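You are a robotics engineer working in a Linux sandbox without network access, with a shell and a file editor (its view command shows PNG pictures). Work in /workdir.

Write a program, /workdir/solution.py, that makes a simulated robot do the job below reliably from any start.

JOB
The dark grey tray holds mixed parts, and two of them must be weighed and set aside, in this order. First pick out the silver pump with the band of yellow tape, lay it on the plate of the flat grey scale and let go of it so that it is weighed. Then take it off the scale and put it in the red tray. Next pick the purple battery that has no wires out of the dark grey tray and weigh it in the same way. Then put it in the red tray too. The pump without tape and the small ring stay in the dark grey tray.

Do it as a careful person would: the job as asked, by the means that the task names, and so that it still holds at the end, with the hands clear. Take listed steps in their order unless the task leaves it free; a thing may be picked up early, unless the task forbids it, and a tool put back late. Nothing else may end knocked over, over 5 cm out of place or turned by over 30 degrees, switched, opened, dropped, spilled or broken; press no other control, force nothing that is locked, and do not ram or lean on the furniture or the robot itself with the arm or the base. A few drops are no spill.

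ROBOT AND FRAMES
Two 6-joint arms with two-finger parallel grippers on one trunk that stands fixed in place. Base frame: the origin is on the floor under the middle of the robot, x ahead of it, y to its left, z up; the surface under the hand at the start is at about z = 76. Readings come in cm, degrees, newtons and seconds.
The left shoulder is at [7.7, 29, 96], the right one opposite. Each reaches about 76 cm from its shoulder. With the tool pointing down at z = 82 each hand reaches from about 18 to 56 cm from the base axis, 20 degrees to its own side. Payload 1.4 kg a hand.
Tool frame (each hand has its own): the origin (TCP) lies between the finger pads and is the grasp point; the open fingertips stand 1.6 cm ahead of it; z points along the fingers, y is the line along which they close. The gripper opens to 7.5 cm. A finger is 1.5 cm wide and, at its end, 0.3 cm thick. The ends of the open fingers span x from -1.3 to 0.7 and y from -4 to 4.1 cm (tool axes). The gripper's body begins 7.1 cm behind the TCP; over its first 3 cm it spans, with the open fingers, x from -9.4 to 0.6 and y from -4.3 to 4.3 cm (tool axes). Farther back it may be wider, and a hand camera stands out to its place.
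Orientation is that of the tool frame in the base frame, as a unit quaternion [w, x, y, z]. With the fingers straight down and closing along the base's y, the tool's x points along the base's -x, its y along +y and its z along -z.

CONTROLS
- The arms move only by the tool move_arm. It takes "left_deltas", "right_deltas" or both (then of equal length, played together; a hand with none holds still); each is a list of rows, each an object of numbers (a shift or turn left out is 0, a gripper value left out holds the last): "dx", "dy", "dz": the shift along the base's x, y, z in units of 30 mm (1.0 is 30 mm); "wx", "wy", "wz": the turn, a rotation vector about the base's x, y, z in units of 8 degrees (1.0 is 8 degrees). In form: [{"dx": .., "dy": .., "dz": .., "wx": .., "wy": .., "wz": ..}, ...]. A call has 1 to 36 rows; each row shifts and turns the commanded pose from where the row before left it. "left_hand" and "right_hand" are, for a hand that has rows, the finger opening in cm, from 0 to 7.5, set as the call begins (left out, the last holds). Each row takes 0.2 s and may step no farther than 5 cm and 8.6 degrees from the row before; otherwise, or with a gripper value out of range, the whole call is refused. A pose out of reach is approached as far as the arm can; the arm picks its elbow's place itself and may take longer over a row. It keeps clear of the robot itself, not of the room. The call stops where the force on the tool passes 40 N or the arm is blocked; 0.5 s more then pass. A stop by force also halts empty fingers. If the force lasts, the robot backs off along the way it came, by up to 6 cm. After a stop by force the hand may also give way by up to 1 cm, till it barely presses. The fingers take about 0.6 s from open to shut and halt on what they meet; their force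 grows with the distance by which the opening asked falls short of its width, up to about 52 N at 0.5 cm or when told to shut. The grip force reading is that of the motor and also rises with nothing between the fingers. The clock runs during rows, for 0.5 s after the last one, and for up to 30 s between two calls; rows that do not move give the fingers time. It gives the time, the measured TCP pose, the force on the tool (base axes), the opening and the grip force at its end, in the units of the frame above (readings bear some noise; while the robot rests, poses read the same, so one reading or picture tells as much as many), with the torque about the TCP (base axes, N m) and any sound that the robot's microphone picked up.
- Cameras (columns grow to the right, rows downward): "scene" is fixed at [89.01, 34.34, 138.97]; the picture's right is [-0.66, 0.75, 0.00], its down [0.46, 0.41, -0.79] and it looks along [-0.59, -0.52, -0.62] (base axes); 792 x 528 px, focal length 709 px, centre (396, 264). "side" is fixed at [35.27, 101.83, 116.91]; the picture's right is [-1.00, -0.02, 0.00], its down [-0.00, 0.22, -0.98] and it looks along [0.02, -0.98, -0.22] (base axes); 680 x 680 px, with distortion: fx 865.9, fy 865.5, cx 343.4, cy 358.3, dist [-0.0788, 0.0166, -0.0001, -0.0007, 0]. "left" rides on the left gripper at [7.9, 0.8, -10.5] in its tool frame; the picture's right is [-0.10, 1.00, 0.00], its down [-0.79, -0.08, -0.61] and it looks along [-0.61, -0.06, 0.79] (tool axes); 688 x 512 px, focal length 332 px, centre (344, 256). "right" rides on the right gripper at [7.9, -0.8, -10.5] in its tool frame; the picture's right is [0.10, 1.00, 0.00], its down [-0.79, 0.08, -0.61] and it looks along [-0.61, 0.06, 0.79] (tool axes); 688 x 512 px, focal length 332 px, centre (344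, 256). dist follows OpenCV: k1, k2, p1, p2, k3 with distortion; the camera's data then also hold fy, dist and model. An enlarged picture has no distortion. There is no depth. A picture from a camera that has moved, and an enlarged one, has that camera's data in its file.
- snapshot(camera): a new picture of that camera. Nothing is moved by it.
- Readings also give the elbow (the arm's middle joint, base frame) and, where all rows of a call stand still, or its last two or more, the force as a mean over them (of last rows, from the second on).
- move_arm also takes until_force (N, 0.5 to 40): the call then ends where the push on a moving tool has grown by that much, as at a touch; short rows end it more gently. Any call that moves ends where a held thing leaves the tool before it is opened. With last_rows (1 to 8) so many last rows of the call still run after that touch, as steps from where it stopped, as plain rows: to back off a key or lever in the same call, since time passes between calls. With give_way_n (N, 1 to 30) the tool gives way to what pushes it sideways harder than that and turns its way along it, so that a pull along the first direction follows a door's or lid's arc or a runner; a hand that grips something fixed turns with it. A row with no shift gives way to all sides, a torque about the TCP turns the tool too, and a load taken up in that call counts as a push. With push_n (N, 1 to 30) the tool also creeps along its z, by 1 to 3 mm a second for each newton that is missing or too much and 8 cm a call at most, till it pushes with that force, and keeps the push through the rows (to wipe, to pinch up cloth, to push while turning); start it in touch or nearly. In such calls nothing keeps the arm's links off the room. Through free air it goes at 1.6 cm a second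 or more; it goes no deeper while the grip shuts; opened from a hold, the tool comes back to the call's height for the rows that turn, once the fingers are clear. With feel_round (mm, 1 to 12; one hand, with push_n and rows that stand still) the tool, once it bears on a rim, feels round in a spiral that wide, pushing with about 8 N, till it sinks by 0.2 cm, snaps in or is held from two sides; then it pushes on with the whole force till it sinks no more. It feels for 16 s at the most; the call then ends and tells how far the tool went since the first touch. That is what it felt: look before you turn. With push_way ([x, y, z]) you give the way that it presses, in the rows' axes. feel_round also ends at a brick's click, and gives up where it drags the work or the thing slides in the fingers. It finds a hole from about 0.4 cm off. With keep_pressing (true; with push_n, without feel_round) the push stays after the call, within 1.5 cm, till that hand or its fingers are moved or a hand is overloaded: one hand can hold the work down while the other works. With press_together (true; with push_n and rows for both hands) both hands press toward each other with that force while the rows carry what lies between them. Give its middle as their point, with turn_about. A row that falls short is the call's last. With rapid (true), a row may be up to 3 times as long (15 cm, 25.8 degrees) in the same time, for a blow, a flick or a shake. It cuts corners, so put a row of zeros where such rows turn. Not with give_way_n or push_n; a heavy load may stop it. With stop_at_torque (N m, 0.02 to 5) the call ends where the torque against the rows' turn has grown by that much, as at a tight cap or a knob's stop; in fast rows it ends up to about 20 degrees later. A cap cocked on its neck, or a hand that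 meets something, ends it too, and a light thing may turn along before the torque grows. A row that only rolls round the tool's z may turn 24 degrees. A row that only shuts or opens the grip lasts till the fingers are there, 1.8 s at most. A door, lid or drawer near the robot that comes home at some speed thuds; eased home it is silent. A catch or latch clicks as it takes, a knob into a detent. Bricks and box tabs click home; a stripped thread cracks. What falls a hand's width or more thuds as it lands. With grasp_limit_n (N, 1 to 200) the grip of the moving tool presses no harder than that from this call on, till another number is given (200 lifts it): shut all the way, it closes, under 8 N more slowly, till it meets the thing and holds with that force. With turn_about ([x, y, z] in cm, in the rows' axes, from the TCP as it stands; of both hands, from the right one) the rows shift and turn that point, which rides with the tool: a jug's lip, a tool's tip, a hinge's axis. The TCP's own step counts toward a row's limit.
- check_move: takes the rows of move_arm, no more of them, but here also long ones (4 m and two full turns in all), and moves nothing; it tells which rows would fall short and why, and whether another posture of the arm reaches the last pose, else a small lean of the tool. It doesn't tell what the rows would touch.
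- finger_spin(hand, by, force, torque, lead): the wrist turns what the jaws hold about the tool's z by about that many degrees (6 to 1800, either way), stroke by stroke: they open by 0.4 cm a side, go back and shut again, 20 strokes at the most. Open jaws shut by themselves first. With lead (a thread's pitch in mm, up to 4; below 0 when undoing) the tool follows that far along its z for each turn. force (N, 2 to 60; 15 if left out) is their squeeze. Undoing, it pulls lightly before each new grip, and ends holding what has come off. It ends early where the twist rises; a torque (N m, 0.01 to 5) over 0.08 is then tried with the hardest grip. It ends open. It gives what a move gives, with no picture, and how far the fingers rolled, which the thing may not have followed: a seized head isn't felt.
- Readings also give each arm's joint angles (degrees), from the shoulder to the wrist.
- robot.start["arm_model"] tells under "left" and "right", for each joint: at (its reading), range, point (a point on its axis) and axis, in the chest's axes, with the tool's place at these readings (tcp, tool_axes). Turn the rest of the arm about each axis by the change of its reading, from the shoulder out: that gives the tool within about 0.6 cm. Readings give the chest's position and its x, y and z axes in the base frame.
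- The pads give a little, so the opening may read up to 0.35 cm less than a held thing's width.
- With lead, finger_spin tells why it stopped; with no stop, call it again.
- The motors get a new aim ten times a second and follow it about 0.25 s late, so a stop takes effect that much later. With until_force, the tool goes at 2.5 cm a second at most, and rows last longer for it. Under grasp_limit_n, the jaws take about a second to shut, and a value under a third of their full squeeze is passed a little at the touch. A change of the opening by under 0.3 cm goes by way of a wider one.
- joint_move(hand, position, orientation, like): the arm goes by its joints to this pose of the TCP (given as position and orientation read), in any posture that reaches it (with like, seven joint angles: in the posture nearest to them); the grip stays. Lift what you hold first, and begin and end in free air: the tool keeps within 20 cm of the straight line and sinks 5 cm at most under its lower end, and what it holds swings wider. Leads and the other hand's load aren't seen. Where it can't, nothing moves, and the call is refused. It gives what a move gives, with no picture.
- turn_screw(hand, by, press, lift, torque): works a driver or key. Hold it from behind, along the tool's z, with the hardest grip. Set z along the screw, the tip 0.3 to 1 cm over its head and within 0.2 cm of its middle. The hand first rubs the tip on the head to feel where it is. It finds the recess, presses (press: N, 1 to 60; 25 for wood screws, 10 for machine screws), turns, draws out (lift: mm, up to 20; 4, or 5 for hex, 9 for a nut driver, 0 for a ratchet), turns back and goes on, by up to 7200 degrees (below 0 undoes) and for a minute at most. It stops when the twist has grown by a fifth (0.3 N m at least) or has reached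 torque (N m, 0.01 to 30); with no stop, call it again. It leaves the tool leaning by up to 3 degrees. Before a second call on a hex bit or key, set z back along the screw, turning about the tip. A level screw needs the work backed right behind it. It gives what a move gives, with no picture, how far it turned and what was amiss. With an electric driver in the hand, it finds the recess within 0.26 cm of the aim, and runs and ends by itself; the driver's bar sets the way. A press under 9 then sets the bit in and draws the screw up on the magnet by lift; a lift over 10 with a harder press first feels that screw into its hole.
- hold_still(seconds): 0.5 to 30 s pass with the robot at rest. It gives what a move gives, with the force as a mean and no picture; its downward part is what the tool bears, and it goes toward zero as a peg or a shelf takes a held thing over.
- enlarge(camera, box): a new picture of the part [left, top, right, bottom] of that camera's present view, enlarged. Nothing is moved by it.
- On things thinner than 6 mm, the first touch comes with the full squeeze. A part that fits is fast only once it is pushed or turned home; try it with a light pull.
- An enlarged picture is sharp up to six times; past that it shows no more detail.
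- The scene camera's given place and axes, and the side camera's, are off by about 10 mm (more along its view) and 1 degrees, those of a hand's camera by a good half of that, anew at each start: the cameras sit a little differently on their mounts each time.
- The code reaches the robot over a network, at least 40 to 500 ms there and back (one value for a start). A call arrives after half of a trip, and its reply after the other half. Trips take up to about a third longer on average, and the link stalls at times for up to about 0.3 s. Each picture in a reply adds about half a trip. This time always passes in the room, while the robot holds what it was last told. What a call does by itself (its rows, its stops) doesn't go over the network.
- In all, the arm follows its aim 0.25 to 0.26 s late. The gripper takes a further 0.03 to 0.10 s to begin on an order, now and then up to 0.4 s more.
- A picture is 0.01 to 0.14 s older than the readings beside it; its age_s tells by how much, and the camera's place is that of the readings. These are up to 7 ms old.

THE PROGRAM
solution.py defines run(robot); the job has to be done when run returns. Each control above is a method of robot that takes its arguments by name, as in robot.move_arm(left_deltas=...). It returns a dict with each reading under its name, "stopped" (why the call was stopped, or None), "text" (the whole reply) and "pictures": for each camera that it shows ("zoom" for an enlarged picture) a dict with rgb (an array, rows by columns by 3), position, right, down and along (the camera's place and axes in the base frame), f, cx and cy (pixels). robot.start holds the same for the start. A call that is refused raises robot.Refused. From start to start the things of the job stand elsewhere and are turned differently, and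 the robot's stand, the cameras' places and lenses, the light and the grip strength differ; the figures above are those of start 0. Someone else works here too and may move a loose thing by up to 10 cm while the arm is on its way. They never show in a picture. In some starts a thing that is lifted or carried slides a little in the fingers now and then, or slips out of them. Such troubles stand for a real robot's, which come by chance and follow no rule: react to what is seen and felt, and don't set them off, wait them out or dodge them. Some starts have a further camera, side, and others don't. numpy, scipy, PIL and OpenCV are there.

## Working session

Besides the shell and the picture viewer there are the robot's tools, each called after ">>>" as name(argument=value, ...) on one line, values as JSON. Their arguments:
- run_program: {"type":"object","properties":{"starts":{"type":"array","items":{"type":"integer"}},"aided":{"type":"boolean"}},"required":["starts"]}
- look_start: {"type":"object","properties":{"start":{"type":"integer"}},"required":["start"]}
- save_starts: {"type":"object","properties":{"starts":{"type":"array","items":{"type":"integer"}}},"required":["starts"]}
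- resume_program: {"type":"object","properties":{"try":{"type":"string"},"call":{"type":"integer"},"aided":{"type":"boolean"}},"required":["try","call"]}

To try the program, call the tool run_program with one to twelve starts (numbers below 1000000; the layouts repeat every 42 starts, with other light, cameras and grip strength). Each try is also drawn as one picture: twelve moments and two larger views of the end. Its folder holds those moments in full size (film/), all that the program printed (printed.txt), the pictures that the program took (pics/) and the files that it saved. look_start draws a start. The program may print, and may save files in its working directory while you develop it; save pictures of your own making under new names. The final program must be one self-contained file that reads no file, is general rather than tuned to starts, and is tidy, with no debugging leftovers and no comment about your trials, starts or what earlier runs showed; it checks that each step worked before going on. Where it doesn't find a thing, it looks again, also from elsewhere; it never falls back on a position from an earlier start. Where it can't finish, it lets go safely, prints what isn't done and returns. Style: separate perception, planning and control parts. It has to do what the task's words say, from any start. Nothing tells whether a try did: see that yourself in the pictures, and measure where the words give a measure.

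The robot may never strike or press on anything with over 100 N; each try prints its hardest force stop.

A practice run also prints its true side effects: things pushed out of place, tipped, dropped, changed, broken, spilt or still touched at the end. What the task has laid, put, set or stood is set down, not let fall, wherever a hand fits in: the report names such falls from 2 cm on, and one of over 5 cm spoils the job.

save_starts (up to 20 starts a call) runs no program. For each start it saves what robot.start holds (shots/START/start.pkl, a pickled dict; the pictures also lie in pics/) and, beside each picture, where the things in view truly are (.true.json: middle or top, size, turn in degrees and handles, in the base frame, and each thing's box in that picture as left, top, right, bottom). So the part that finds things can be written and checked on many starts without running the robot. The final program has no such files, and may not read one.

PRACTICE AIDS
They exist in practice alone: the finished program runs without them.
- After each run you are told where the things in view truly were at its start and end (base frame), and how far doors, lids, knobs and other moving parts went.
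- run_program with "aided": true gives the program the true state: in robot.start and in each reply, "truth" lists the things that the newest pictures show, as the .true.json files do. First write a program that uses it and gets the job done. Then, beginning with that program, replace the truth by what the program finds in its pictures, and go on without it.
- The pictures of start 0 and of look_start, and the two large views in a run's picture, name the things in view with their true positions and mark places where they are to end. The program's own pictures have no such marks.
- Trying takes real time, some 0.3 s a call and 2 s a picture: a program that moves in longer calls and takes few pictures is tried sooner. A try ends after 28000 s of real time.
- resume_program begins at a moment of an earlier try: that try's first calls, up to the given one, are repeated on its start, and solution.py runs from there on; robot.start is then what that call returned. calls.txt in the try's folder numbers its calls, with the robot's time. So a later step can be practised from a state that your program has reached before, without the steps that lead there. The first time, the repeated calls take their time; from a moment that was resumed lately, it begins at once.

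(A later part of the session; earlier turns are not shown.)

```bash
cd /workdir; cat src/50_control.py
```

```text
# ======================================================================================================
# Control
# ======================================================================================================

ROW_UNITS = np.array([3.0, 3.0, 3.0, 8.0, 8.0, 8.0])
MOST_ROWS = 36
TRAVEL_LEVEL = BENCH_Z + 10.5
CARRY_LEVEL = BENCH_Z + 6.5
GRIP_FORCE = 35.0
SETTLING_TIME = 2.5
ATTEMPTS = 10
SIDES = (0, 40, -40)
SURVEY_POINTS = [(47, -24), (47, 8), (30, 34), (33, -32), (55, -34), (46, 30), (33, 0), (57, -4), (42, -44)]


class Setback(Exception):
    """A step didn't work, and may be tried anew."""


class Stuck(Exception):
    """The job can't go on."""


class Scene:
    """What is known about the things of the job."""

    def __init__(self):
        self.source, self.scale, self.target = Tray('dark grey tray', 'grey'), Scale(), Tray('red tray', 'red')
        self.fixtures = [self.source, self.scale, self.target]
        self.parts = [Part('taped pump', 'yellow', 1.2, 3.04, 0.12, (-2.5, -0.28), (-2.5, -0.28, 2.16), 2.96),
                      Part('bare battery', 'purple', 0.72, 2.48, 0.06, (-2.48, 2.48))]
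        self.bystander = Part('bare pump', 'silver', 1.2, 3.04, 0.12, (-3.04, 3.04), (0.1, 2.16), 2.96)


class Hand:
    """One arm with its gripper and camera. Targets are true poses; the eye tells how the readings differ."""

    def __init__(self, robot, name):
        self.robot, self.name = robot, name
        start = robot.start
        self.arm = Arm(start['arm_model'][name], pose(np.transpose(start['chest axes']), start['chest position']))
        self._note(start)
        self.command = self.read
        self.first_picture = Picture(start['pictures'][name])
        self.eye = Eye(self.read, self.first_picture)
        self.load = self.hold = None

    def _note(self, reply):
        w, x, y, z = reply[self.name + '_orientation']
        self.read = pose(Rotation.from_quat([x, y, z, w]).as_matrix(), reply[self.name + '_position'])
        self.width = reply[self.name + '_gripper_width']

    @property
    def place(self):
        return corrected(self.read, self.eye.error)

    def aim(self, targets):
        """The readings that go with true poses."""
        return corrected(targets, -self.eye.error)

    def strain(self, targets):
        return self.arm.strain(self.aim(targets)) + body_cost(targets)

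    def snapshot(self):
        return Picture(self.robot.snapshot(camera=self.name)['pictures'][self.name])

    def enlarge(self, box):
        return Picture(self.robot.enlarge(camera=self.name, box=box)['pictures']['zoom'])

    def look(self):
        """A new picture, without the gripper and what it holds."""
        picture = self.eye.past_gripper(self.snapshot(), self.width)
        if self.load:
            return picture.masked(picture.cover(inv(self.hold @ self.eye.mount), self.load.lumps(), 8))
        return picture

    def follow(self, commands, opening=None, **options):
        """Plays commanded poses, one to a row."""
        if opening is not None:
            options[self.name + '_hand'] = float(min(opening, WIDE_OPEN))
        commands = np.array([self.command, *self.arm.drawn_in(np.array([*commands, commands[-1]]))])
        rows = [dict(zip(('dx', 'dy', 'dz', 'wx', 'wy', 'wz'), row.tolist()))
                for row in difference(commands[1:], commands[:-1]) / ROW_UNITS]
        for first in range(0, len(rows), MOST_ROWS):
            reply = self.robot.move_arm(**{self.name + '_deltas': rows[first:first + MOST_ROWS]}, **options)
            self._note(reply)
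            if reply['stopped']:
                self.command = self.read
                raise Setback(reply['stopped'])
            if 'out of reach' in reply['text']:
                self.command = self.read
                raise Setback('the arm fell short')
        self.command = commands[-1]

    def travel(self, target, opening=None, level=TRAVEL_LEVEL):
        """A long move through free air."""
        self.follow(self.arm.path(self.command, self.aim(target), level, 2.2 if self.load else 3.2), opening)

    def nudge(self, target, stride=1.0):
        """A short, straight move by what still lacks, which makes up for the joints' sag and play."""
        change = difference(target, self.place)
        length = max(norm(change[:3]), norm(change[3:]) / 3)
        start = self.arm.taut(self.command, self.read, change / max(length, 1))
        self.follow(corrected(start, np.outer(np.linspace(0, 1, int(length / stride) + 2), change)))

    def sink(self, target, tolerance):
        """Goes down by ever smaller steps, since the joints move in jerks and must not overshoot."""
        for _ in range(30):
            lack, across = (target - self.place)[:3, 3], target[:3, 1]
            if -lack[2] < tolerance:
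                break
            if self.read[2, 3] - self.command[2, 3] > 1.55:
                raise Setback('the fingers met something')
            step = np.clip(0.45 * (-lack[2] - 0.15), 0.07, 0.6)
            self.follow([shifted(self.command, 0.35 * (lack @ across) * across - step * lift_way(target))])

    def ease(self):
        """Takes most of the push off the joints, so that none of them slips on later."""
        self.follow([corrected(self.read, 0.3 * difference(self.command, self.read))])

    def lift_off(self):
        """Raises the tool just clear of the floor, without ever pressing on it."""
        height = self.place[2, 3] + 0.5
        for _ in range(10):
            self.follow([self.arm.raised(self.command, 0.35)])
            if self.place[2, 3] > height:
                break

    def rise(self, height):
        """Up till the TCP is this high. Open fingers first leave along their length."""
        if not self.load and self.place[2, 3] < height - 3:
            self.nudge(shifted(self.place, 2 * lift_way(self.place)), 0.5)
        if self.place[2, 3] < height - 0.5:
            self.nudge(shifted(self.place, (height - self.place[2, 3]) * UP))

    def touch_down(self, target):
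        """Goes down till something holds the hand back, and eases off. Gives the height over the target."""
        self.nudge(shifted(target, 0.4 * UP))
        free = self.read[2, 3] - self.command[2, 3]
        for _ in range(9):
            before = self.read[2, 3]
            self.follow([shifted(self.command, -0.3 * UP)])
            height, pressed = self.place[2, 3] - target[2, 3], self.read[2, 3] - self.command[2, 3] - free
            if before - self.read[2, 3] < 0.12 and pressed > 0.4 + ramp(height, 0.4, 0.9):
                self.follow([shifted(self.command, pressed * UP)])
                break
        return height

    def set_fingers(self, opening):
        self.follow([self.command] * 5, opening, grasp_limit_n=GRIP_FORCE)

    def underside(self):
        """The height of the lowest point of the part that is held."""
        return apply(self.place @ inv(self.hold), self.load.axis_points())[:, 2].min() - self.load.radius

    def park(self):
        side = np.sign(self.arm.base[1])
        self.travel(shifted(DOWN, [27, 41 * side, 98]), None if self.load else WIDE_OPEN)


class Job:
    """The steps of the job, each with its checks."""

    def __init__(self, robot):
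        self.robot, self.scene = robot, Scene()
        self.hands = [Hand(robot, 'left'), Hand(robot, 'right')]
        self.hand = self.hands[1]
        self.planner, self.misses = Planner(self.hands, self.scene), []
        self.open_steps = [(part, goal) for part in self.scene.parts for goal in (self.scene.scale, self.scene.target)]

    def work(self):
        self.get_ready()
        while self.open_steps:
            self.deliver(*self.open_steps[0])
            self.open_steps, self.misses = self.open_steps[1:], []
        for part in self.scene.parts[:-1]:
            self.open_steps = [(part, self.scene.target)]
            if not self.rests_on(part, self.scene.target):
                self.deliver(part, self.scene.target)
            self.open_steps = []

    def use(self, hand):
        """Only one hand at a time is over the work."""
        if hand is not self.hand:
            self.hand.park()
            self.hand = hand

    # ---- looking ----

    def get_ready(self):
        """Moves both hands aside, calibrates their cameras and finds the trays and the scale."""
        for hand in self.hands:
            hand.park()
            pictures = [hand.first_picture, hand.snapshot()]
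            hand.eye.calibrate(pictures)
            for picture in pictures:
                self.discover(hand.eye, hand.eye.past_gripper(picture, WIDE_OPEN))
        for fixture in reversed(self.scene.fixtures):
            self.find(fixture)

    def discover(self, eye, picture):
        """Looks in a picture for the fixtures that haven't been seen yet."""
        for fixture in self.scene.fixtures:
            if fixture.place is None:
                eye.detect(picture, fixture)

    def look_at(self, point, distance, side=0):
        """A picture of a point on the bench, or None if no hand can take one."""
        hand, tool = self.planner.view(np.r_[point[:2], BENCH_Z + 1], distance, side, self.hand)
        if hand is None:
            return None
        self.use(hand)
        hand.travel(tool, None if hand.load else WIDE_OPEN)
        return hand.look()

    def inspect(self, fixture, side=0):
        """A picture with the fixture in its middle, or None if the fixture isn't about where it was."""
        for _ in range(3):
            before = fixture.place[:3, 3]
            picture = self.look_at(before, fixture.viewing_distance, side)
            if picture is None or not self.hand.eye.detect(picture, fixture, strict=True):
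                return None
            if norm(fixture.place[:3, 3] - before) < 4:
                return picture
        return None

    def find(self, fixture, side=0):
        """Looks for a fixture where it was last seen, and then all over the bench; gives a near picture."""
        points = SURVEY_POINTS * 2
        if fixture.place is not None:
            for swing in SIDES:
                if picture := self.inspect(fixture, side + swing):
                    return picture
            points = [*(fixture.place[:2, 3] + grid([-7, 7], [-8, 8])), *points]
        for k, point in enumerate(points):
            picture = self.look_at(point, 37, side if k < len(SURVEY_POINTS) else side + 40)
            if picture and self.hand.eye.detect(picture, fixture) and (picture := self.inspect(fixture, side)):
                return picture
        raise Stuck(f'the {fixture.name} was not found')

    def look_over(self, holder, point, side):
        """A near picture of a fixture, or of a point on the bench."""
        if holder is not Bench:
            return self.find(holder, side)
        picture = self.look_at(point, Tray.viewing_distance, side)
        for fixture in self.scene.fixtures if picture else []:
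            self.hand.eye.track(picture, fixture)
        return picture

    def locate(self, part):
        """Looks for a part where it should be, then from other sides and round about; gives a near picture."""
        holder = part.holder or self.scene.source
        expected = (part if part.holder else holder).place[:2, 3]
        looks = [(holder, expected, side) for side in SIDES]
        looks += [(Bench, expected + offset, 0) for offset in grid([-8, 8], [-9, 9])]
        looks += [(fixture, fixture.place[:2, 3], 0) for fixture in self.scene.fixtures]
        looks += [(Bench, point, 0) for point in SURVEY_POINTS]
        followed = []
        while looks:
            holder, point, side = looks.pop(0)
            picture = self.look_over(holder, point, side)
            sightings = self.hand.eye.detect_part(picture, part, self.scene.fixtures + [Bench]) if picture else []
            for each in sightings:
                if each.holder is holder and (holder is not Bench or norm(each.point - point) < 6):
                    part.holder, part.local = each.holder, each.local
                    return picture
            leads = [each for each in sightings if all(norm(each.point - old) > 3 for old in followed)]
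            if leads:
                lead = min(leads, key=lambda each: norm(each.point - expected))
                followed.append(lead.point)
                looks[:0] = [(lead.holder, lead.point, side) for side in SIDES]
        raise Stuck(f'the {part.name} was not found')

    def rests_on(self, part, goal):
        """Whether the part is seen to lie still on the goal for a while, with the hands off it."""
        for _ in range(4):
            self.locate(part)
            if part.holder is not goal or not goal.bears(part):
                return False
            before = part.place[:3, 3]
            self.robot.hold_still(seconds=SETTLING_TIME)
            seen = self.hand.eye.track_part(self.hand.look(), part, self.scene.fixtures)
            if seen and norm(part.place[:3, 3] - before) < 0.3:
                return True
        return False

    # ---- picking ----

    def deliver(self, part, goal):
        """Takes a part from wherever it lies and lays it on the goal, till it is seen to rest there."""
        for _ in range(ATTEMPTS):
            try:
                self.recover()
                if self.hand.load:
                    self.lay(part, goal)
                elif not (len(self.misses) > 1 and part.holder is goal and goal.bears(part)):
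                    self.lay(part, self.pick(part, goal))
                if self.rests_on(part, goal):
                    return
            except Setback as setback:
                print(f'Trying anew with the {part.name}: {setback}')
        raise Stuck(f'the {part.name} could not be brought to the {goal.name}')

    def pick(self, part, goal):
        """Lifts the part. Gives where to take it: to the goal, or first to the scale if no grasp goes all the way."""
        picture = self.locate(part)
        clutter = self.hand.eye.clutter(picture, part)
        grasp = self.planner.grasp(part, goal, clutter, self.misses)
        if grasp is None:
            goal = self.scene.scale
            grasp = self.planner.grasp(part, goal, clutter, self.misses)
        if grasp is None:
            raise Setback('no grasp is within reach')
        self.grip(part, grasp)
        hand = self.hand
        gripped, escape = hand.place, self.planner.escape(hand, clutter)
        hand.lift_off()
        hand.nudge(shifted(gripped, escape + 1.4 * UP), 0.4)
        self.lift()
        return goal

    def grip(self, part, grasp):
        self.misses.append(part.place @ grasp.approach)
        self.use(grasp.hand)
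        hand = self.hand
        self.approach(part, grasp)
        hand.sink(part.place @ grasp.approach, 0.08)
        hand.ease()
        hand.set_fingers(0)
        if abs(hand.width - 2 * part.grip_half(grasp.hold)) > 0.5:
            hand.set_fingers(grasp.opening)
            raise Setback('the fingers missed it')
        hand.load, hand.hold, self.misses = part, grasp.hold, []

    def approach(self, part, grasp):
        """Brings the open fingers down to just over the part, looking at it anew at every stage."""
        hand, holder = self.hand, part.holder
        rim = 2 * part.radius if isinstance(holder, Scale) else Tray.height - holder.floor
        nearest = min(self.scene.fixtures, key=lambda each: norm(each.place[:3, 3] - part.place[:3, 3]))
        anchor = nearest if holder is Bench else holder

        def target(height=None):
            tool = part.place @ grasp.approach
            return shifted(tool, (height or hand.place[2, 3] - tool[2, 3]) * lift_way(tool))

        def look(may_be_hidden=True):
            picture, on_anchor = hand.look(), inv(anchor.place) @ part.place
            anchored = hand.eye.track(picture, anchor)
            part.local = inv(holder.place) @ anchor.place @ on_anchor
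            if not hand.eye.track_part(picture, part, self.scene.fixtures, anchored, may_be_hidden):
                raise Setback('it is not where it was')

        hand.travel(target(rim + 3.5), grasp.opening)
        look(may_be_hidden=False)
        for height, tolerance in ((rim + 0.8, 0.3), (1.8 * part.radius + 0.3, 0.16), (0.7, 0.12)):
            if height > 1:
                hand.nudge(target(height))
            else:
                hand.sink(target(height), 0.15)
            look()
            for _ in range(3):
                along, across = np.abs((inv(hand.place) @ target())[:2, 3])
                if across > tolerance or along > 3 * tolerance:
                    hand.nudge(target())
                    look()

    def lift(self):
        """Raises the held part till all of it is above the trays' rims."""
        hand = self.hand
        hand.rise(CARRY_LEVEL + hand.place[2, 3] - hand.underside())
        self.check_load()
        hand.rise(CARRY_LEVEL + hand.place[2, 3] - hand.underside())

    def check_load(self):
        """Makes sure that the part is still held, and sees how it sits in the fingers."""
        hand = self.hand
        if hand.width < EMPTY_WIDTH:
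            raise Setback('it slipped out')
        hand.hold = hand.eye.held_part(hand.snapshot(), hand.load, hand.hold)

    # ---- laying ----

    def carry(self, part, goal):
        """Takes the held part over a free spot of the goal. Gives that spot, in the goal's frame."""
        hand = self.hand
        for _ in range(4):
            spot = self.planner.laying(hand, part, goal)
            if spot is None:
                self.put_back()
                raise Setback(f'the {goal.name} is out of reach')
            above = shifted(goal.place @ spot @ hand.hold, (CARRY_LEVEL - BENCH_Z - goal.floor) * UP)
            hand.travel(above, level=above[2, 3])
            self.check_load()
            picture = hand.look()
            if not hand.eye.track(picture, goal):
                self.find(goal)
            elif not any(self.has_moved(picture, other) for other in self.scene.parts
                         if other is not part and other.holder is goal):
                return spot
        raise Setback(f'the {goal.name} is not as it was')

    def has_moved(self, picture, part):
        """Whether the picture shows a part at another place in its holder; if so, that place is noted."""
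        for each in self.hand.eye.detect_part(picture, part, [part.holder, Bench])[:1]:
            if each.holder is part.holder and norm(each.point - part.place[:2, 3]) > 0.8:
                part.local = each.local
                return True
        return False

    def lay(self, part, goal):
        hand, spot = self.hand, self.carry(part, goal)

        def target(height):
            return shifted(goal.place @ spot @ hand.hold, height * UP)

        for stage, height in enumerate((4.6, 2.0) if isinstance(goal, Tray) else (2.0,)):
            hand.nudge(target(height))
            self.check_load()
            if not hand.eye.track(hand.look(), goal) and stage == 0:
                raise Setback(f'the {goal.name} is not where it was')
        if hand.touch_down(target(0)) > 1.2:
            raise Setback('it met something on the way down')
        self.release(goal)

    def put_back(self):
        """Lays the held part down where it was taken from."""
        hand, part = self.hand, self.hand.load
        tool = part.place @ hand.hold
        above = shifted(tool, (CARRY_LEVEL - BENCH_Z - part.holder.floor) * UP)
        hand.travel(above, level=above[2, 3])
        hand.nudge(shifted(tool, 2 * UP))
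        hand.touch_down(tool)
        self.release(part.holder)

    def release(self, holder):
        """Opens the fingers a little, then as far as there is room, and leaves upward."""
        hand, part = self.hand, self.hand.load
        self.unload(holder)
        hand.set_fingers(max(hand.width, 2 * part.grip_half(hand.hold)) + 0.5)
        opening = self.planner.widest_opening(hand, part)
        if opening > hand.width + 0.35:
            hand.set_fingers(opening)
        hand.rise(TRAVEL_LEVEL)

    def unload(self, holder):
        """Notes that the part that was held now lies under the hand."""
        hand, part = self.hand, self.hand.load
        part.holder, hand.load = holder, None
        part.local = levelled(inv(holder.place) @ hand.place @ inv(hand.hold), holder.floor + part.radius)

    # ---- the pump that is to stay as it is ----

    def see_bystander(self):
        """Finds the bare pump in the dark tray. Gives the picture, or None."""
        scene = self.scene
        for side in SIDES:
            picture = self.find(scene.source, side)
            if self.hand.eye.sweep(picture, scene.bystander, scene.source, scene.parts):
                return picture
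        return None

    def measure_roll(self, pump):
        """How far a pump has rolled about its axis, from close looks from both sides."""
        scores = np.zeros(len(ROLLS))
        for side in (1, -1):
            picture = self.look_at(pump.place[:3, 3] + 10 * side * pump.place[:3, 1], Tray.viewing_distance)
            if picture and self.hand.eye.track(picture, pump.holder):
                close = self.hand.enlarge(self.hand.eye.box_round(picture, pump))
                scores += self.hand.eye.roll_scores(close, pump)
        return ROLLS[scores.argmax()]

    def turn_back(self, pump, home, angle, clutter):
        """Turns a pump about its axis by the angle or by some of it, without taking it out of its tray."""
        tray = pump.holder
        grasp, spot = self.planner.regrasp(pump, home, angle, clutter)
        if grasp is None:
            raise Setback('no grasp is within reach')
        self.grip(pump, grasp)
        hand = self.hand
        hand.lift_off()
        hand.nudge(shifted(hand.place, 0.6 * UP))
        for height in (1.1, 0.9):
            hand.nudge(shifted(tray.place @ spot @ hand.hold, height * UP))
            hand.eye.track(hand.look(), tray)
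        self.check_load()
        hand.touch_down(tray.place @ spot @ hand.hold)
        self.release(tray)

    # ---- after a setback, and at the end ----

    def recover(self):
        """Brings the hand into free air, and notes where a part that slipped out has gone."""
        hand = self.hand
        if hand.load:
            hand.set_fingers(0)
            if hand.width < EMPTY_WIDTH:
                self.unload(Bench)
        if hand.load:
            self.lift()
        else:
            hand.rise(TRAVEL_LEVEL)

    def finish(self):
        """Sets down whatever is still held, takes the hand clear and tells what isn't done."""
        for _ in range(3):
            try:
                self.recover()
                if self.hand.load:
                    self.put_back()
                self.hand.park()
                break
            except (Setback, self.robot.Refused) as reason:
                print(f'Trouble on the way out: {reason}')
        for part, goal in self.open_steps:
            print(f'Not done: bringing the {part.name} to the {goal.name}.')


def run(robot):
    job = Job(robot)
    try:
        job.work()
    except (Stuck, Setback, robot.Refused) as reason:
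        print(f'Stopping: {reason}')
    job.finish()
```

```bash
cd /workdir; cat src/30_perception.py
```

```text
# ======================================================================================================
# Perception
# ======================================================================================================

View = namedtuple('View', 'picture placing outline probes')
Fit = namedtuple('Fit', 'change support tint shown score')
Sighting = namedtuple('Sighting', 'holder local point score')
HAND_SHARE = np.array([0, 0, 1, 1, 1, 0])
ROLLS = np.arange(-180, 180, 2.0)
ZOOM = 2.7


class Picture:
    """A hand camera's picture, with its edges and colours."""
    DIRECTIONS = 12

    def __init__(self, shot):
        self.smooth = cv2.GaussianBlur(shot['rgb'].astype(np.float32), (0, 0), 0.8)
        self.height, self.width = self.smooth.shape[:2]
        self.focal, self.centre = shot['f'], np.array([shot['cx'], shot['cy']]) - 0.5
        self.reported = pose(np.column_stack([shot['right'], shot['down'], shot['along']]), shot['position'])
        self.hidden = np.zeros((self.height, self.width), bool)
        level = 16 * np.sqrt(self.smooth + 8)
        self.gx = cv2.Sobel(level, cv2.CV_32F, 1, 0, scale=1 / 8)
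        self.gy = cv2.Sobel(level, cv2.CV_32F, 0, 1, scale=1 / 8)
        xx, yy, xy = (self.gx ** 2).mean(2), (self.gy ** 2).mean(2), (self.gx * self.gy).mean(2)
        self.contrast, self.angle = np.sqrt(xx + yy), np.arctan2(2 * xy, xx - yy) / 2
        self.faint = max(1.5, 2 * float(np.median(self.contrast)))
        dx, dy = [(16 * self.contrast * part(self.angle)).astype(np.int16) for part in (np.cos, np.sin)]
        self.edges = cv2.Canny(dx, dy, 16 * self.faint, 32 * self.faint, L2gradient=True) > 0

    def masked(self, hidden):
        """The same picture with more pixels left out."""
        other = object.__new__(Picture)
        other.__dict__ = {**self.__dict__, 'hidden': self.hidden | hidden}
        other.__dict__.pop('edge_distance', None)
        return other

    @cached_property
    def edge_distance(self):
        """For each direction, the distance from every pixel to the nearest edge of that direction."""
        maps = np.empty((self.DIRECTIONS, self.height, self.width), np.float32)
        rows, columns = np.nonzero(self.edges & ~self.hidden)
        for k in range(self.DIRECTIONS):
            alike = np.cos(2 * (self.angle[rows, columns] - k * np.pi / self.DIRECTIONS)) > np.cos(np.radians(32))
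            blank = np.ones((self.height, self.width), np.uint8)
            blank[rows[alike], columns[alike]] = 0
            maps[k] = np.minimum(cv2.distanceTransform(blank, cv2.DIST_L2, 3), 999)
        return maps

    @cached_property
    def colours(self):
        """For each colour that matters, how surely each pixel has it (0 to 1)."""
        r, g, b = cv2.split(self.smooth)
        total = r + g + b + 30
        green = ramp((g - r) / total, 0.02, 0.08) * ramp((g - b) / total, -0.06, -0.02)
        grey = (1 - green) * (1 - ramp((np.maximum(r, b) - np.minimum(r, b)) / total, 0.1, 0.16))
        maps = {'green': green, 'grey': grey, 'pale': grey * ramp(total / 3, 70, 110),
                'red': ramp((r - np.maximum(g, b)) / total, 0.1, 0.18)}
        smooth = np.uint8(~self.edges | (self.contrast < 3 * self.faint))
        maps['plain'] = maps['pale'] * ramp(cv2.distanceTransform(smooth, cv2.DIST_L2, 3), 3, 9)
        yellow = (np.minimum(r, g) - b) / (r + 30) * ((g > 0.62 * r) & (r > 0.88 * g))
        maps['yellow'], maps['faintly yellow'] = ramp(yellow, 0.2, 0.36), ramp(yellow, 0.06, 0.26)
        maps['purple'] = maps['faintly purple'] = ramp((b - g) / (b + 30), 0.07, 0.15) * ((r > g) & (b > 0.85 * r))
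        maps['silver'] = maps['faintly silver'] = ramp(total / cv2.blur(total, (81, 81)), 1.0, 1.25)
        return maps | {'not ' + name: 1 - image for name, image in maps.items()}

    def pixels(self, points):
        """Pixel places of points given in the camera's frame."""
        return self.centre + self.focal * points[..., :2] / np.maximum(points[..., 2:], 0.5)

    def on_level(self, camera, pixels, z):
        """The points at height z that these pixels show."""
        rays = np.c_[(pixels - self.centre) / self.focal, np.ones(len(pixels))] @ camera[:3, :3].T
        return camera[:3, 3] + rays * (z - camera[2, 3]) / np.minimum(rays[:, 2:], -1e-3)

    def index(self, pixels):
        """Row, column and visibility of pixel places."""
        column = np.clip(pixels[..., 0] + 0.5, 0, self.width - 1).astype(int)
        row = np.clip(pixels[..., 1] + 0.5, 0, self.height - 1).astype(int)
        inside = (column > 1) & (column < self.width - 2) & (row > 1) & (row < self.height - 2)
        return row, column, inside & ~self.hidden[row, column]

    def cover(self, placing, lumps, margin):
        """Mask of the pixels that these convex pieces take up."""
        mask = np.zeros((self.height, self.width), np.uint8)
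        for lump in lumps:
            pixels = np.clip(self.pixels(apply(placing, lump)), -4000, 4000)
            cv2.fillConvexPoly(mask, cv2.convexHull(np.rint(pixels).astype(np.int32)), 1)
        return cv2.dilate(mask, np.ones((2 * margin + 1,) * 2, np.uint8)) > 0

    def draw(self, placing, outline):
        """Pixel places and edge normals of an outline that `placing` puts into the camera's frame."""
        here = self.pixels(apply(placing, outline[:, :3]))
        ahead = self.pixels(apply(placing, outline[:, :3] + 0.05 * outline[:, 3:])) - here
        return here, unit(ahead[..., ::-1] * [1, -1])

    def nearness(self, placing, outline, reach):
        """For each outline point, how near an edge of its direction lies (0 to 1), and whether it is in view."""
        here, normal = self.draw(placing, outline)
        row, column, seen = self.index(here)
        k = np.rint(np.arctan2(normal[..., 1], normal[..., 0]) * self.DIRECTIONS / np.pi).astype(int)
        near = 1 / (1 + (self.edge_distance[k % self.DIRECTIONS, row, column] / reach) ** 2)
        return np.where(seen, near, 0.4), seen

    def tint(self, placing, probes, unseen=0.5):
        """How well the probes' points have their colours (0 to 1)."""
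        shares = [np.zeros(placing.shape[:-2])] if not probes else []
        for points, image in probes:
            row, column, seen = self.index(self.pixels(apply(placing, points)))
            weight = np.where(seen, 1, unseen)
            shares.append((weight * np.where(seen, image[row, column], 0.5)).sum(-1) / (weight.sum(-1) + 0.01))
        return np.mean(shares, 0)

    def edge_offsets(self, here, normal, reach):
        """Signed distance along each normal to the likeliest edge, and that edge's weight."""
        steps = np.arange(-2 * reach - 1, 2 * reach + 1.01, 0.5)
        probe = np.clip(here[:, None] + steps[:, None] * normal[:, None], -9, 9999).astype(np.float32)
        gx, gy = [cv2.remap(g, probe[..., 0], probe[..., 1], cv2.INTER_CUBIC) for g in (self.gx, self.gy)]
        nx, ny = normal[:, 0, None, None], normal[:, 1, None, None]
        across = np.sqrt(((gx * nx + gy * ny) ** 2).mean(2))
        along = np.sqrt(((gy * nx - gx * ny) ** 2).mean(2))
        before, middle, after = across[:, :-2], across[:, 1:-1], across[:, 2:]
        peak = (middle > before) & (middle >= after) & (middle > self.faint) & (middle > 2 * along[:, 1:-1])
        place = steps[1:-1] + 0.25 * (after - before) / np.maximum(2 * middle - before - after, 1e-6)
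        weight = peak * middle / (middle + 3 * self.faint) / (1 + (place / reach) ** 2) ** 2
        each, best = np.arange(len(here)), weight.argmax(1)
        weight = weight[each, best] * self.index(here)[2]
        return np.where(weight > 0, place[each, best], 0), weight


def agreement(views, changes, reach):
    """How well the edges and colours agree with each of the changed poses."""
    total = 0
    for picture, placing, outline, probes in views:
        poses = placing(changes)
        total = total + picture.nearness(poses, outline, reach)[0].mean(-1) + 0.6 * picture.tint(poses, probes)
    return total / len(views)


def fit(views, spread, rounds=9, crowd=400):
    """The likeliest change of a pose, given the edges and colours in some pictures.

    In each view, placing(changes) gives the shape's poses in the camera's frame. `spread` is the size of
    change expected beforehand. An annealed random search is followed by least squares.
    """
    spread = np.asarray(spread, float)
    size, rng = len(spread), np.random.default_rng(0)

    def slopes(view, change):
        trials = change + np.vstack([np.zeros(size), 0.01 * np.diag(spread)])
        here, normal = view.picture.draw(view.placing(trials), view.outline)
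        return here[0], normal[0], 100 * ((here[1:] - here[0]) * normal[0]).sum(-1).T

    def rate(changes, reach):
        return agreement(views, changes, reach) - 0.004 * ((changes / spread) ** 2).sum(-1)

    def polish(change):
        for reach in (2, 1.5, 1.2, 1, 1):
            stiffness, pull = np.eye(size), -change / spread
            for view in views:
                here, normal, slope = slopes(view, change)
                offset, weight = view.picture.edge_offsets(here, normal, reach)
                stiffness = stiffness + 0.5 * slope.T @ (slope * weight[:, None])
                pull = pull + 0.5 * slope.T @ (offset * weight)
            change = change + spread * np.linalg.solve(stiffness, pull)
        near, seen = np.hstack([view.picture.nearness(view.placing(change), view.outline, 1.5) for view in views])
        tint = np.mean([view.picture.tint(view.placing(change), view.probes, unseen=0.01) for view in views])
        return Fit(change, (near > 0.5).sum() / max(seen.sum(), 20), tint, seen.mean(), rate(change, 1.0))

    moves = []
    for view in views:
        here, _, slope = slopes(view, np.zeros(size))
        moves.append(slope[view.picture.index(here)[2]])
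    moves = np.vstack(moves)
    if len(moves) < 12:
        return Fit(np.zeros(size), 0.0, 0.0, 0.0, 0.0)
    metric = moves.T @ moves / len(moves)
    changes = spread * rng.normal(size=(3 * crowd, size)) * rng.uniform(0.3, 1.4, (3 * crowd, 1))
    for reach in np.geomspace(np.clip(0.35 * np.sqrt(np.trace(metric)), 2, 12), 1.5, rounds):
        best = changes[np.argsort(-rate(changes, reach))[:crowd // 10]]
        shake = np.linalg.cholesky(inv(metric * size / reach ** 2 + 4 * np.eye(size)))
        steps = rng.normal(size=(crowd, size)) @ shake.T * rng.uniform(0.3, 1.8, (crowd, 1))
        changes = np.vstack([best, np.repeat(best, 10, 0) + spread * steps])
    leaders = changes[np.argsort(-rate(changes, 1.5))[:24:6]]
    return max(map(polish, leaders), key=lambda result: result.score)


def best_score(trial):
    return trial[0].score


def towards(places, eye):
    """The poses of a cylinder, rolled so that their z points to the eye."""
    x, position = places[..., :3, 0], places[..., :3, 3]
    y = unit(np.cross(eye - position, x))
    return pose(np.stack([x, y, np.cross(x, y)], -1), position)


def lying(change):
    """Transform for [x, y, z, yaw, pitch]."""
    return flat_pose(*np.moveaxis(change[..., :4], -1, 0)) @ spin(1, change[..., 4])


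class Eye:
    """A hand's camera. It knows how it sits on the gripper, and how far the hand is off its readings."""

    def __init__(self, tool, picture):
        self.reported_mount = self.mount = inv(tool) @ picture.reported
        self.error = np.zeros(6)
        self.anchor = self.anchored_at = None

    def read_tool(self, picture):
        return picture.reported @ inv(self.reported_mount)

    def camera(self, picture):
        return corrected(self.read_tool(picture), self.error) @ self.mount

    def calibrate(self, pictures):
        """Finds the camera's true place from the wide-open fingers in its pictures."""
        def placing(change):
            return inv(corrected(self.reported_mount, change))

        result = fit([View(picture, placing, finger_outline(WIDE_OPEN), []) for picture in pictures],
                     [0.5, 0.5, 0.5, 0.35, 0.35, 0.35])
        self.mount = corrected(self.reported_mount, result.change)
        return result.support > 0.7

    def past_gripper(self, picture, opening):
        return picture.masked(picture.cover(inv(self.mount), gripper_lumps(opening), 3))

    # ---- trays and scale ----

    def _fit_fixture(self, picture, fixture, guess, looseness):
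        """Fits the hand's error in height and tilt together with the fixture's place and heading."""
        tool = self.read_tool(picture)
        distance, angle = apart(tool, self.anchored_at) if self.anchor else (99, 99)
        sag, tilt = min(0.55, 0.12 + 0.02 * distance + 0.004 * angle), min(2.5, 0.4 + 0.05 * distance + 0.02 * angle)
        spread = np.hypot([sag, sag, sag, tilt, tilt, tilt], np.array([1, 1, 0, 0, 0, 3]) * looseness)
        eye = (inv(guess) @ self.camera(picture))[:3, 3]

        def placing(change):
            camera = corrected(tool, self.error + change * HAND_SHARE) @ self.mount
            return inv(camera) @ corrected(guess, change * (1 - HAND_SHARE))

        probes = [(points, picture.colours[colour]) for points, colour in fixture.probes(eye)]
        result = fit([View(picture, placing, fixture.outline(eye), probes)], spread)
        face = [(fixture.face, picture.colours[fixture.finish])]
        return result._replace(tint=picture.tint(placing(result.change), face, unseen=0.01))

    def _accept(self, picture, fixture, guess, result):
        self.error = self.error + result.change * HAND_SHARE
        self.anchor, self.anchored_at = fixture, self.read_tool(picture)
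        fixture.place = corrected(guess, result.change * (1 - HAND_SHARE))

    def track(self, picture, fixture):
        """Finds a fixture near its known place, and corrects the hand's pose by it."""
        for looseness in (0.15, 0.9) if self.anchor is fixture else (0.9,):
            result = self._fit_fixture(picture, fixture, fixture.place, looseness)
            if result.support > 0.62 and result.tint > 0.65 * fixture.purity and result.shown > 0.2:
                self._accept(picture, fixture, fixture.place, result)
                return True
        return False

    def detect(self, picture, fixture, strict=False):
        """Finds a fixture anywhere in the picture. Only a strict look, from near by, is to be trusted."""
        found = [(self._fit_fixture(picture, fixture, guess, 1.2), guess) for guess in self._scan(picture, fixture)]
        found = [(result, guess) for result, guess in found if result.support > 0.77 and result.shown > 0.62
                 and result.tint > fixture.purity and result.score > (0.98 if strict else 0.89)]
        if not found:
            return False
        result, guess = max(found, key=best_score)
        known = fixture.place
        self._accept(picture, fixture, guess, result)
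        if isinstance(fixture, Scale):
            reverse = self._button_contrast(picture, fixture) < 0
        else:
            reverse = known is not None and known[:3, 0] @ fixture.place[:3, 0] < 0
        if reverse:
            fixture.place = fixture.place @ spin(2, 180)
        return True

    def _scan(self, picture, fixture):
        """A few likely places for a fixture, by a coarse sweep over the bench."""
        camera = self.camera(picture)
        middles = grid(np.arange(15, 80, 1.4), np.arange(-65, 65, 1.4), [BENCH_Z])
        middles = middles[norm(middles - camera[:3, 3], axis=1) < 75]
        above = np.array([0, 0, 40.0])
        signature = [(points, picture.colours[colour]) for points, colour in fixture.signature(above)]
        core = [(grid([-3.5, 0, 3.5], [-3.5, 0, 3.5], [fixture.height]), signature[0][1])]
        filled = picture.tint(inv(camera) @ pose(position=middles), core, unseen=1)
        middles = middles[np.argsort(-filled)[:min(2000, int((filled > 0.62).sum()))]]
        if not len(middles):
            return []
        spot, yaw = grid(np.arange(len(middles)), np.arange(0, 180, 9)).T
        places = flat_pose(*middles[spot.astype(int)].T, yaw)
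        poses = inv(camera) @ places
        score = (picture.nearness(poses, fixture.ring(-0.1, step=1.2), 5)[0].mean(-1)
                 + picture.tint(poses, signature, unseen=1))
        guesses = []
        while len(guesses) < 3 and score.max() > 1.15:
            guesses.append(places[score.argmax()])
            score[norm(places[:, :3, 3] - guesses[-1][:3, 3], axis=1) < 4] = 0
        return guesses

    def _button_contrast(self, picture, scale):
        """Above 0 if the dark tare button lies at the scale's -x end; unseen, it is taken to face the robot."""
        shades = []
        for place in (scale.place, scale.place @ spin(2, 180)):
            placing = inv(self.camera(picture)) @ place
            points = [rounded_box([size, size], 0.9 * size, 0, 0.3)[:, :3] + scale.button for size in (0.65, 1.7)]
            (row, column, seen), (ring_row, ring_column, _) = [picture.index(picture.pixels(apply(placing, each)))
                                                               for each in points]
            ratio = np.median(picture.smooth[row, column]) / (np.median(picture.smooth[ring_row, ring_column]) + 1)
            shades.append(ratio if seen.all() else 0.85)
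        return shades[1] - shades[0] + 0.05 * scale.place[:2, 0] @ unit(scale.place[:2, 3])

    # ---- parts ----

    @staticmethod
    def _part_view(picture, camera, part, place):
        eye = camera[:3, 3]
        outline = part.outline(apply(inv(towards(place, eye)), eye[None])[0] if place.ndim == 2 else UP)
        return View(picture, lambda change: inv(camera) @ towards(place @ lying(change), eye), outline,
                    [(points, picture.colours[colour]) for points, colour in part.probes()])

    @staticmethod
    def _patches(picture, part):
        """The largest patches of the part's colour: their middle pixels and their areas."""
        mask = ((picture.colours[part.colour] > 0.9) & ~picture.hidden).astype(np.uint8)
        mask = cv2.morphologyEx(mask, cv2.MORPH_CLOSE, np.ones((3, 3), np.uint8))
        _, _, stats, middles = cv2.connectedComponentsWithStats(mask)
        return [(middles[k], stats[k, cv2.CC_STAT_AREA]) for k in 1 + np.argsort(-stats[1:, cv2.CC_STAT_AREA])[:12]]

    def _within(self, picture, holder, fixtures):
        """The picture without what the trays and the scale may hide of a part in or on this holder."""
        for each in fixtures:
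            placing = inv(self.camera(picture)) @ each.place
            if each is holder and isinstance(each, Tray):
                picture = picture.masked(~picture.cover(placing, [each.ring(-each.wall, step=0.2)[:, :3]], 0))
            elif each is not holder and each.height > holder.floor and not isinstance(holder, Tray):
                picture = picture.masked(picture.cover(placing, [each.ring(0.1, step=0.2)[:, :3]], 2))
        return picture

    def track_part(self, picture, part, fixtures, sure_of_height=True, may_be_hidden=False):
        """Finds a part near its known place."""
        picture, camera = self._within(picture, part.holder, fixtures), self.camera(picture)
        level = abs(part.local[2, 0]) < 0.05 and sure_of_height
        result = fit([self._part_view(picture, camera, part, part.place)],
                     [0.4, 0.4, 0.03 if level else 0.4, 5, 0.3 if level else 3])
        if result.shown < 0.25:
            return may_be_hidden
        if result.support < 0.4 or result.tint < 0.65:
            return False
        part.local = part.local @ lying(result.change)
        if level:
            part.local[2, 3] = (part.local[2, 3] + 3 * (part.holder.floor + part.radius)) / 4
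        return True

    def _best_place(self, picture, part, places):
        """The best fit of a part from among many level places, and its pose. It may also lie on something."""
        camera = self.camera(picture)

        def refine(guess, spread, handicap=0.0):
            result = fit([self._part_view(picture, camera, part, guess)], spread, rounds=6, crowd=200)
            return result._replace(score=result.score - handicap), guess

        score = agreement([self._part_view(picture, camera, part, places)], np.zeros(5), 3)
        first = places[score.argmax()]
        second = places[np.argmax(score * (places[:, :3, 0] @ first[:3, 0] < 0.8))]
        level = max((refine(guess, [0.35, 0.35, 0.03, 6, 0.3]) for guess in (first, second)), key=best_score)
        result, guess = max(level, refine(level[1], [0.7, 0.7, 0.8, 10, 10], 0.25), key=best_score)
        return result, guess @ lying(result.change)

    def sweep(self, picture, part, tray, others):
        """Finds a part that has no colour of its own anywhere in a tray, among other parts that are known."""
        picture = self._within(picture, tray, [tray])
        for other in (each for each in others if each.holder is tray):
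            picture = picture.masked(picture.cover(inv(self.camera(picture)) @ other.place, other.lumps(), 0))
        x, y, yaw = grid(np.arange(-4.4, 4.5, 0.4), np.arange(-4.4, 4.5, 0.4), np.arange(0, 360, 9)).T
        places = flat_pose(x, y, tray.floor + part.radius, yaw)
        inside = (np.abs(apply(places, part.axis_points())[..., :2]) < tray.half - 0.6).all((1, 2))
        result, place = self._best_place(picture, part, tray.place @ places[inside])
        if result.score < 0.88 or result.shown < 0.6:
            return False
        part.holder, part.local = tray, inv(tray.place) @ place
        return True

    def box_round(self, picture, part):
        """The part of the picture to enlarge for a close look at a part."""
        middle = picture.pixels(apply(inv(self.camera(picture)) @ part.place, part.axis_points())).mean(0)
        size = np.array([picture.width, picture.height])
        corner = np.clip(middle - size / 2 / ZOOM, 0, size - size / ZOOM)
        return [int(value) for value in (*corner, *(corner + size / ZOOM))]

    def roll_scores(self, picture, pump):
        """How well a close picture agrees with each of the ROLLS of a pump, by its spouts and terminals."""
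        camera = self.camera(picture)
        result = fit([self._part_view(picture, camera, pump, pump.place)], [0.3, 0.3, 0.3, 3, 1])
        place = inv(camera) @ pump.place @ lying(result.change)
        beside, rolled = picture.masked(picture.cover(place, pump.lumps()[:1], 0)), place @ spin(0, ROLLS)
        scores = picture.tint(rolled, [(TERMINALS, picture.colours['faintly yellow'])])
        for y, z, radius, stretch in SPOUTS:
            sides = np.vstack([trace(grid(stretch, [side], [0]), 0.1) for side in (-radius, radius)])
            scores += beside.nearness(towards(rolled @ flat_pose(0, y, z, 0), np.zeros(3)), sides, 2.5)[0].mean(-1)
        return scores

    def detect_part(self, picture, part, holders):
        """All sightings of a part in the picture, the best first."""
        camera, sightings = self.camera(picture), []
        for pixel, area in self._patches(picture, part):
            holder = next(each for each in holders if self._shows(picture, pixel, each))
            height = BENCH_Z + holder.floor + part.radius
            spot = picture.on_level(camera, pixel[None], height + 0.3 * part.radius)[0]
            whole = 2 * part.radius * np.ptp(part.coloured) * (picture.focal / norm(spot - camera[:3, 3])) ** 2
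            if not 0.08 * whole < area < 3 * whole or norm(spot - camera[:3, 3]) > 60 or any(
                    norm(each.point - spot[:2]) < 2.6 for each in sightings):
                continue
            offsets = np.linspace(-1, 1, 7)
            dx, dy, yaw = grid(offsets, offsets, np.arange(0, 360 if part.nozzle else 180, 10)).T
            places = flat_pose(spot[0] + dx, spot[1] + dy, height, yaw) @ flat_pose(-np.mean(part.coloured), 0, 0, 0)
            result, place = self._best_place(self._within(picture, holder, holders), part, places)
            if result.support > 0.45 and result.tint > 0.68 and result.shown > 0.4 and not (
                    holder is Bench and self._wired(picture, part, place, holders)):
                sightings.append(Sighting(holder, inv(holder.place) @ place, place[:2, 3], result.score))
        return sorted(sightings, key=lambda each: -each.score)

    def _shows(self, picture, pixel, holder):
        """Whether the pixel looks into this tray, or onto this scale or bench."""
        if holder is Bench:
            return True
        spot = picture.on_level(self.camera(picture), pixel[None], BENCH_Z + max(holder.height, holder.floor + 0.8))
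        return bool((np.abs(apply(inv(holder.place), spot)[0, :2]) < holder.half).all())

    def _wired(self, picture, part, place, holders):
        """Whether a red lead starts at one of the part's ends."""
        camera = self.camera(picture)
        r, g, b = cv2.split(picture.smooth)
        lead = (r - np.maximum(g, b) > 0.12 * r + 6) & ~picture.hidden
        for tray in holders:
            if isinstance(tray, Tray):
                box = np.vstack([tray.ring(0.7, z)[:, :3] for z in (0, tray.height)])
                lead &= ~picture.cover(inv(camera) @ tray.place, [box], 2)
        ends = [part.skin([side * part.half, side * (part.half + 2)], np.arange(0, 360, 45), 0.2) for side in (1, -1)]
        pixels_per_cm = picture.focal / norm(place[:3, 3] - camera[:3, 3])
        return not part.nozzle and (lead & picture.cover(inv(camera) @ place, ends, 1)).sum() > 0.04 * pixels_per_cm ** 2

    def held_part(self, picture, part, hold):
        """The tool's pose in the frame of the part that it holds; unchanged if the part can't be made out."""
        place = inv(hold)
        view = self._part_view(picture, self.mount, part, place)
        near, far = fit([view], [0.5, 0.06, 0.25, 1, 5]), fit([view], [1.2, 0.06, 0.6, 1, 16])
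        result = far if far.score > near.score + 0.08 else near
        return inv(place @ lying(result.change)) if result.support > 0.5 and result.tint > 0.5 else hold

    def clutter(self, picture, part):
        """Points that cover whatever else lies round a part, in its holder's frame."""
        camera, holder = self.camera(picture), part.holder
        free = picture.hidden | picture.cover(inv(camera) @ part.place, part.lumps(), 5)
        for z in (holder.floor, holder.height) if isinstance(holder, Tray) else ():
            free |= ~picture.cover(inv(camera) @ holder.place, [holder.ring(-holder.wall - 0.35, z)[:, :3]], 0)
        edges = picture.edges & (picture.contrast > 5 * picture.faint) & ~free
        pixels_per_cm = picture.focal / norm(part.place[:3, 3] - camera[:3, 3])
        disc = cv2.getStructuringElement(cv2.MORPH_ELLIPSE, (int(1.8 * pixels_per_cm) | 1,) * 2)
        _, blobs, stats, _ = cv2.connectedComponentsWithStats(cv2.morphologyEx(np.uint8(edges), cv2.MORPH_CLOSE, disc))
        rows, columns = np.nonzero((blobs > 0) & (stats[blobs, cv2.CC_STAT_AREA] > 0.5 * pixels_per_cm ** 2) & ~free)
        points = picture.on_level(camera, np.c_[columns, rows], BENCH_Z + holder.floor + 1.2)
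        points = apply(inv(holder.place), points[norm(points - part.place[:3, 3], axis=1) < 8])
        return points[:0 if isinstance(holder, Scale) else None, :2]
```

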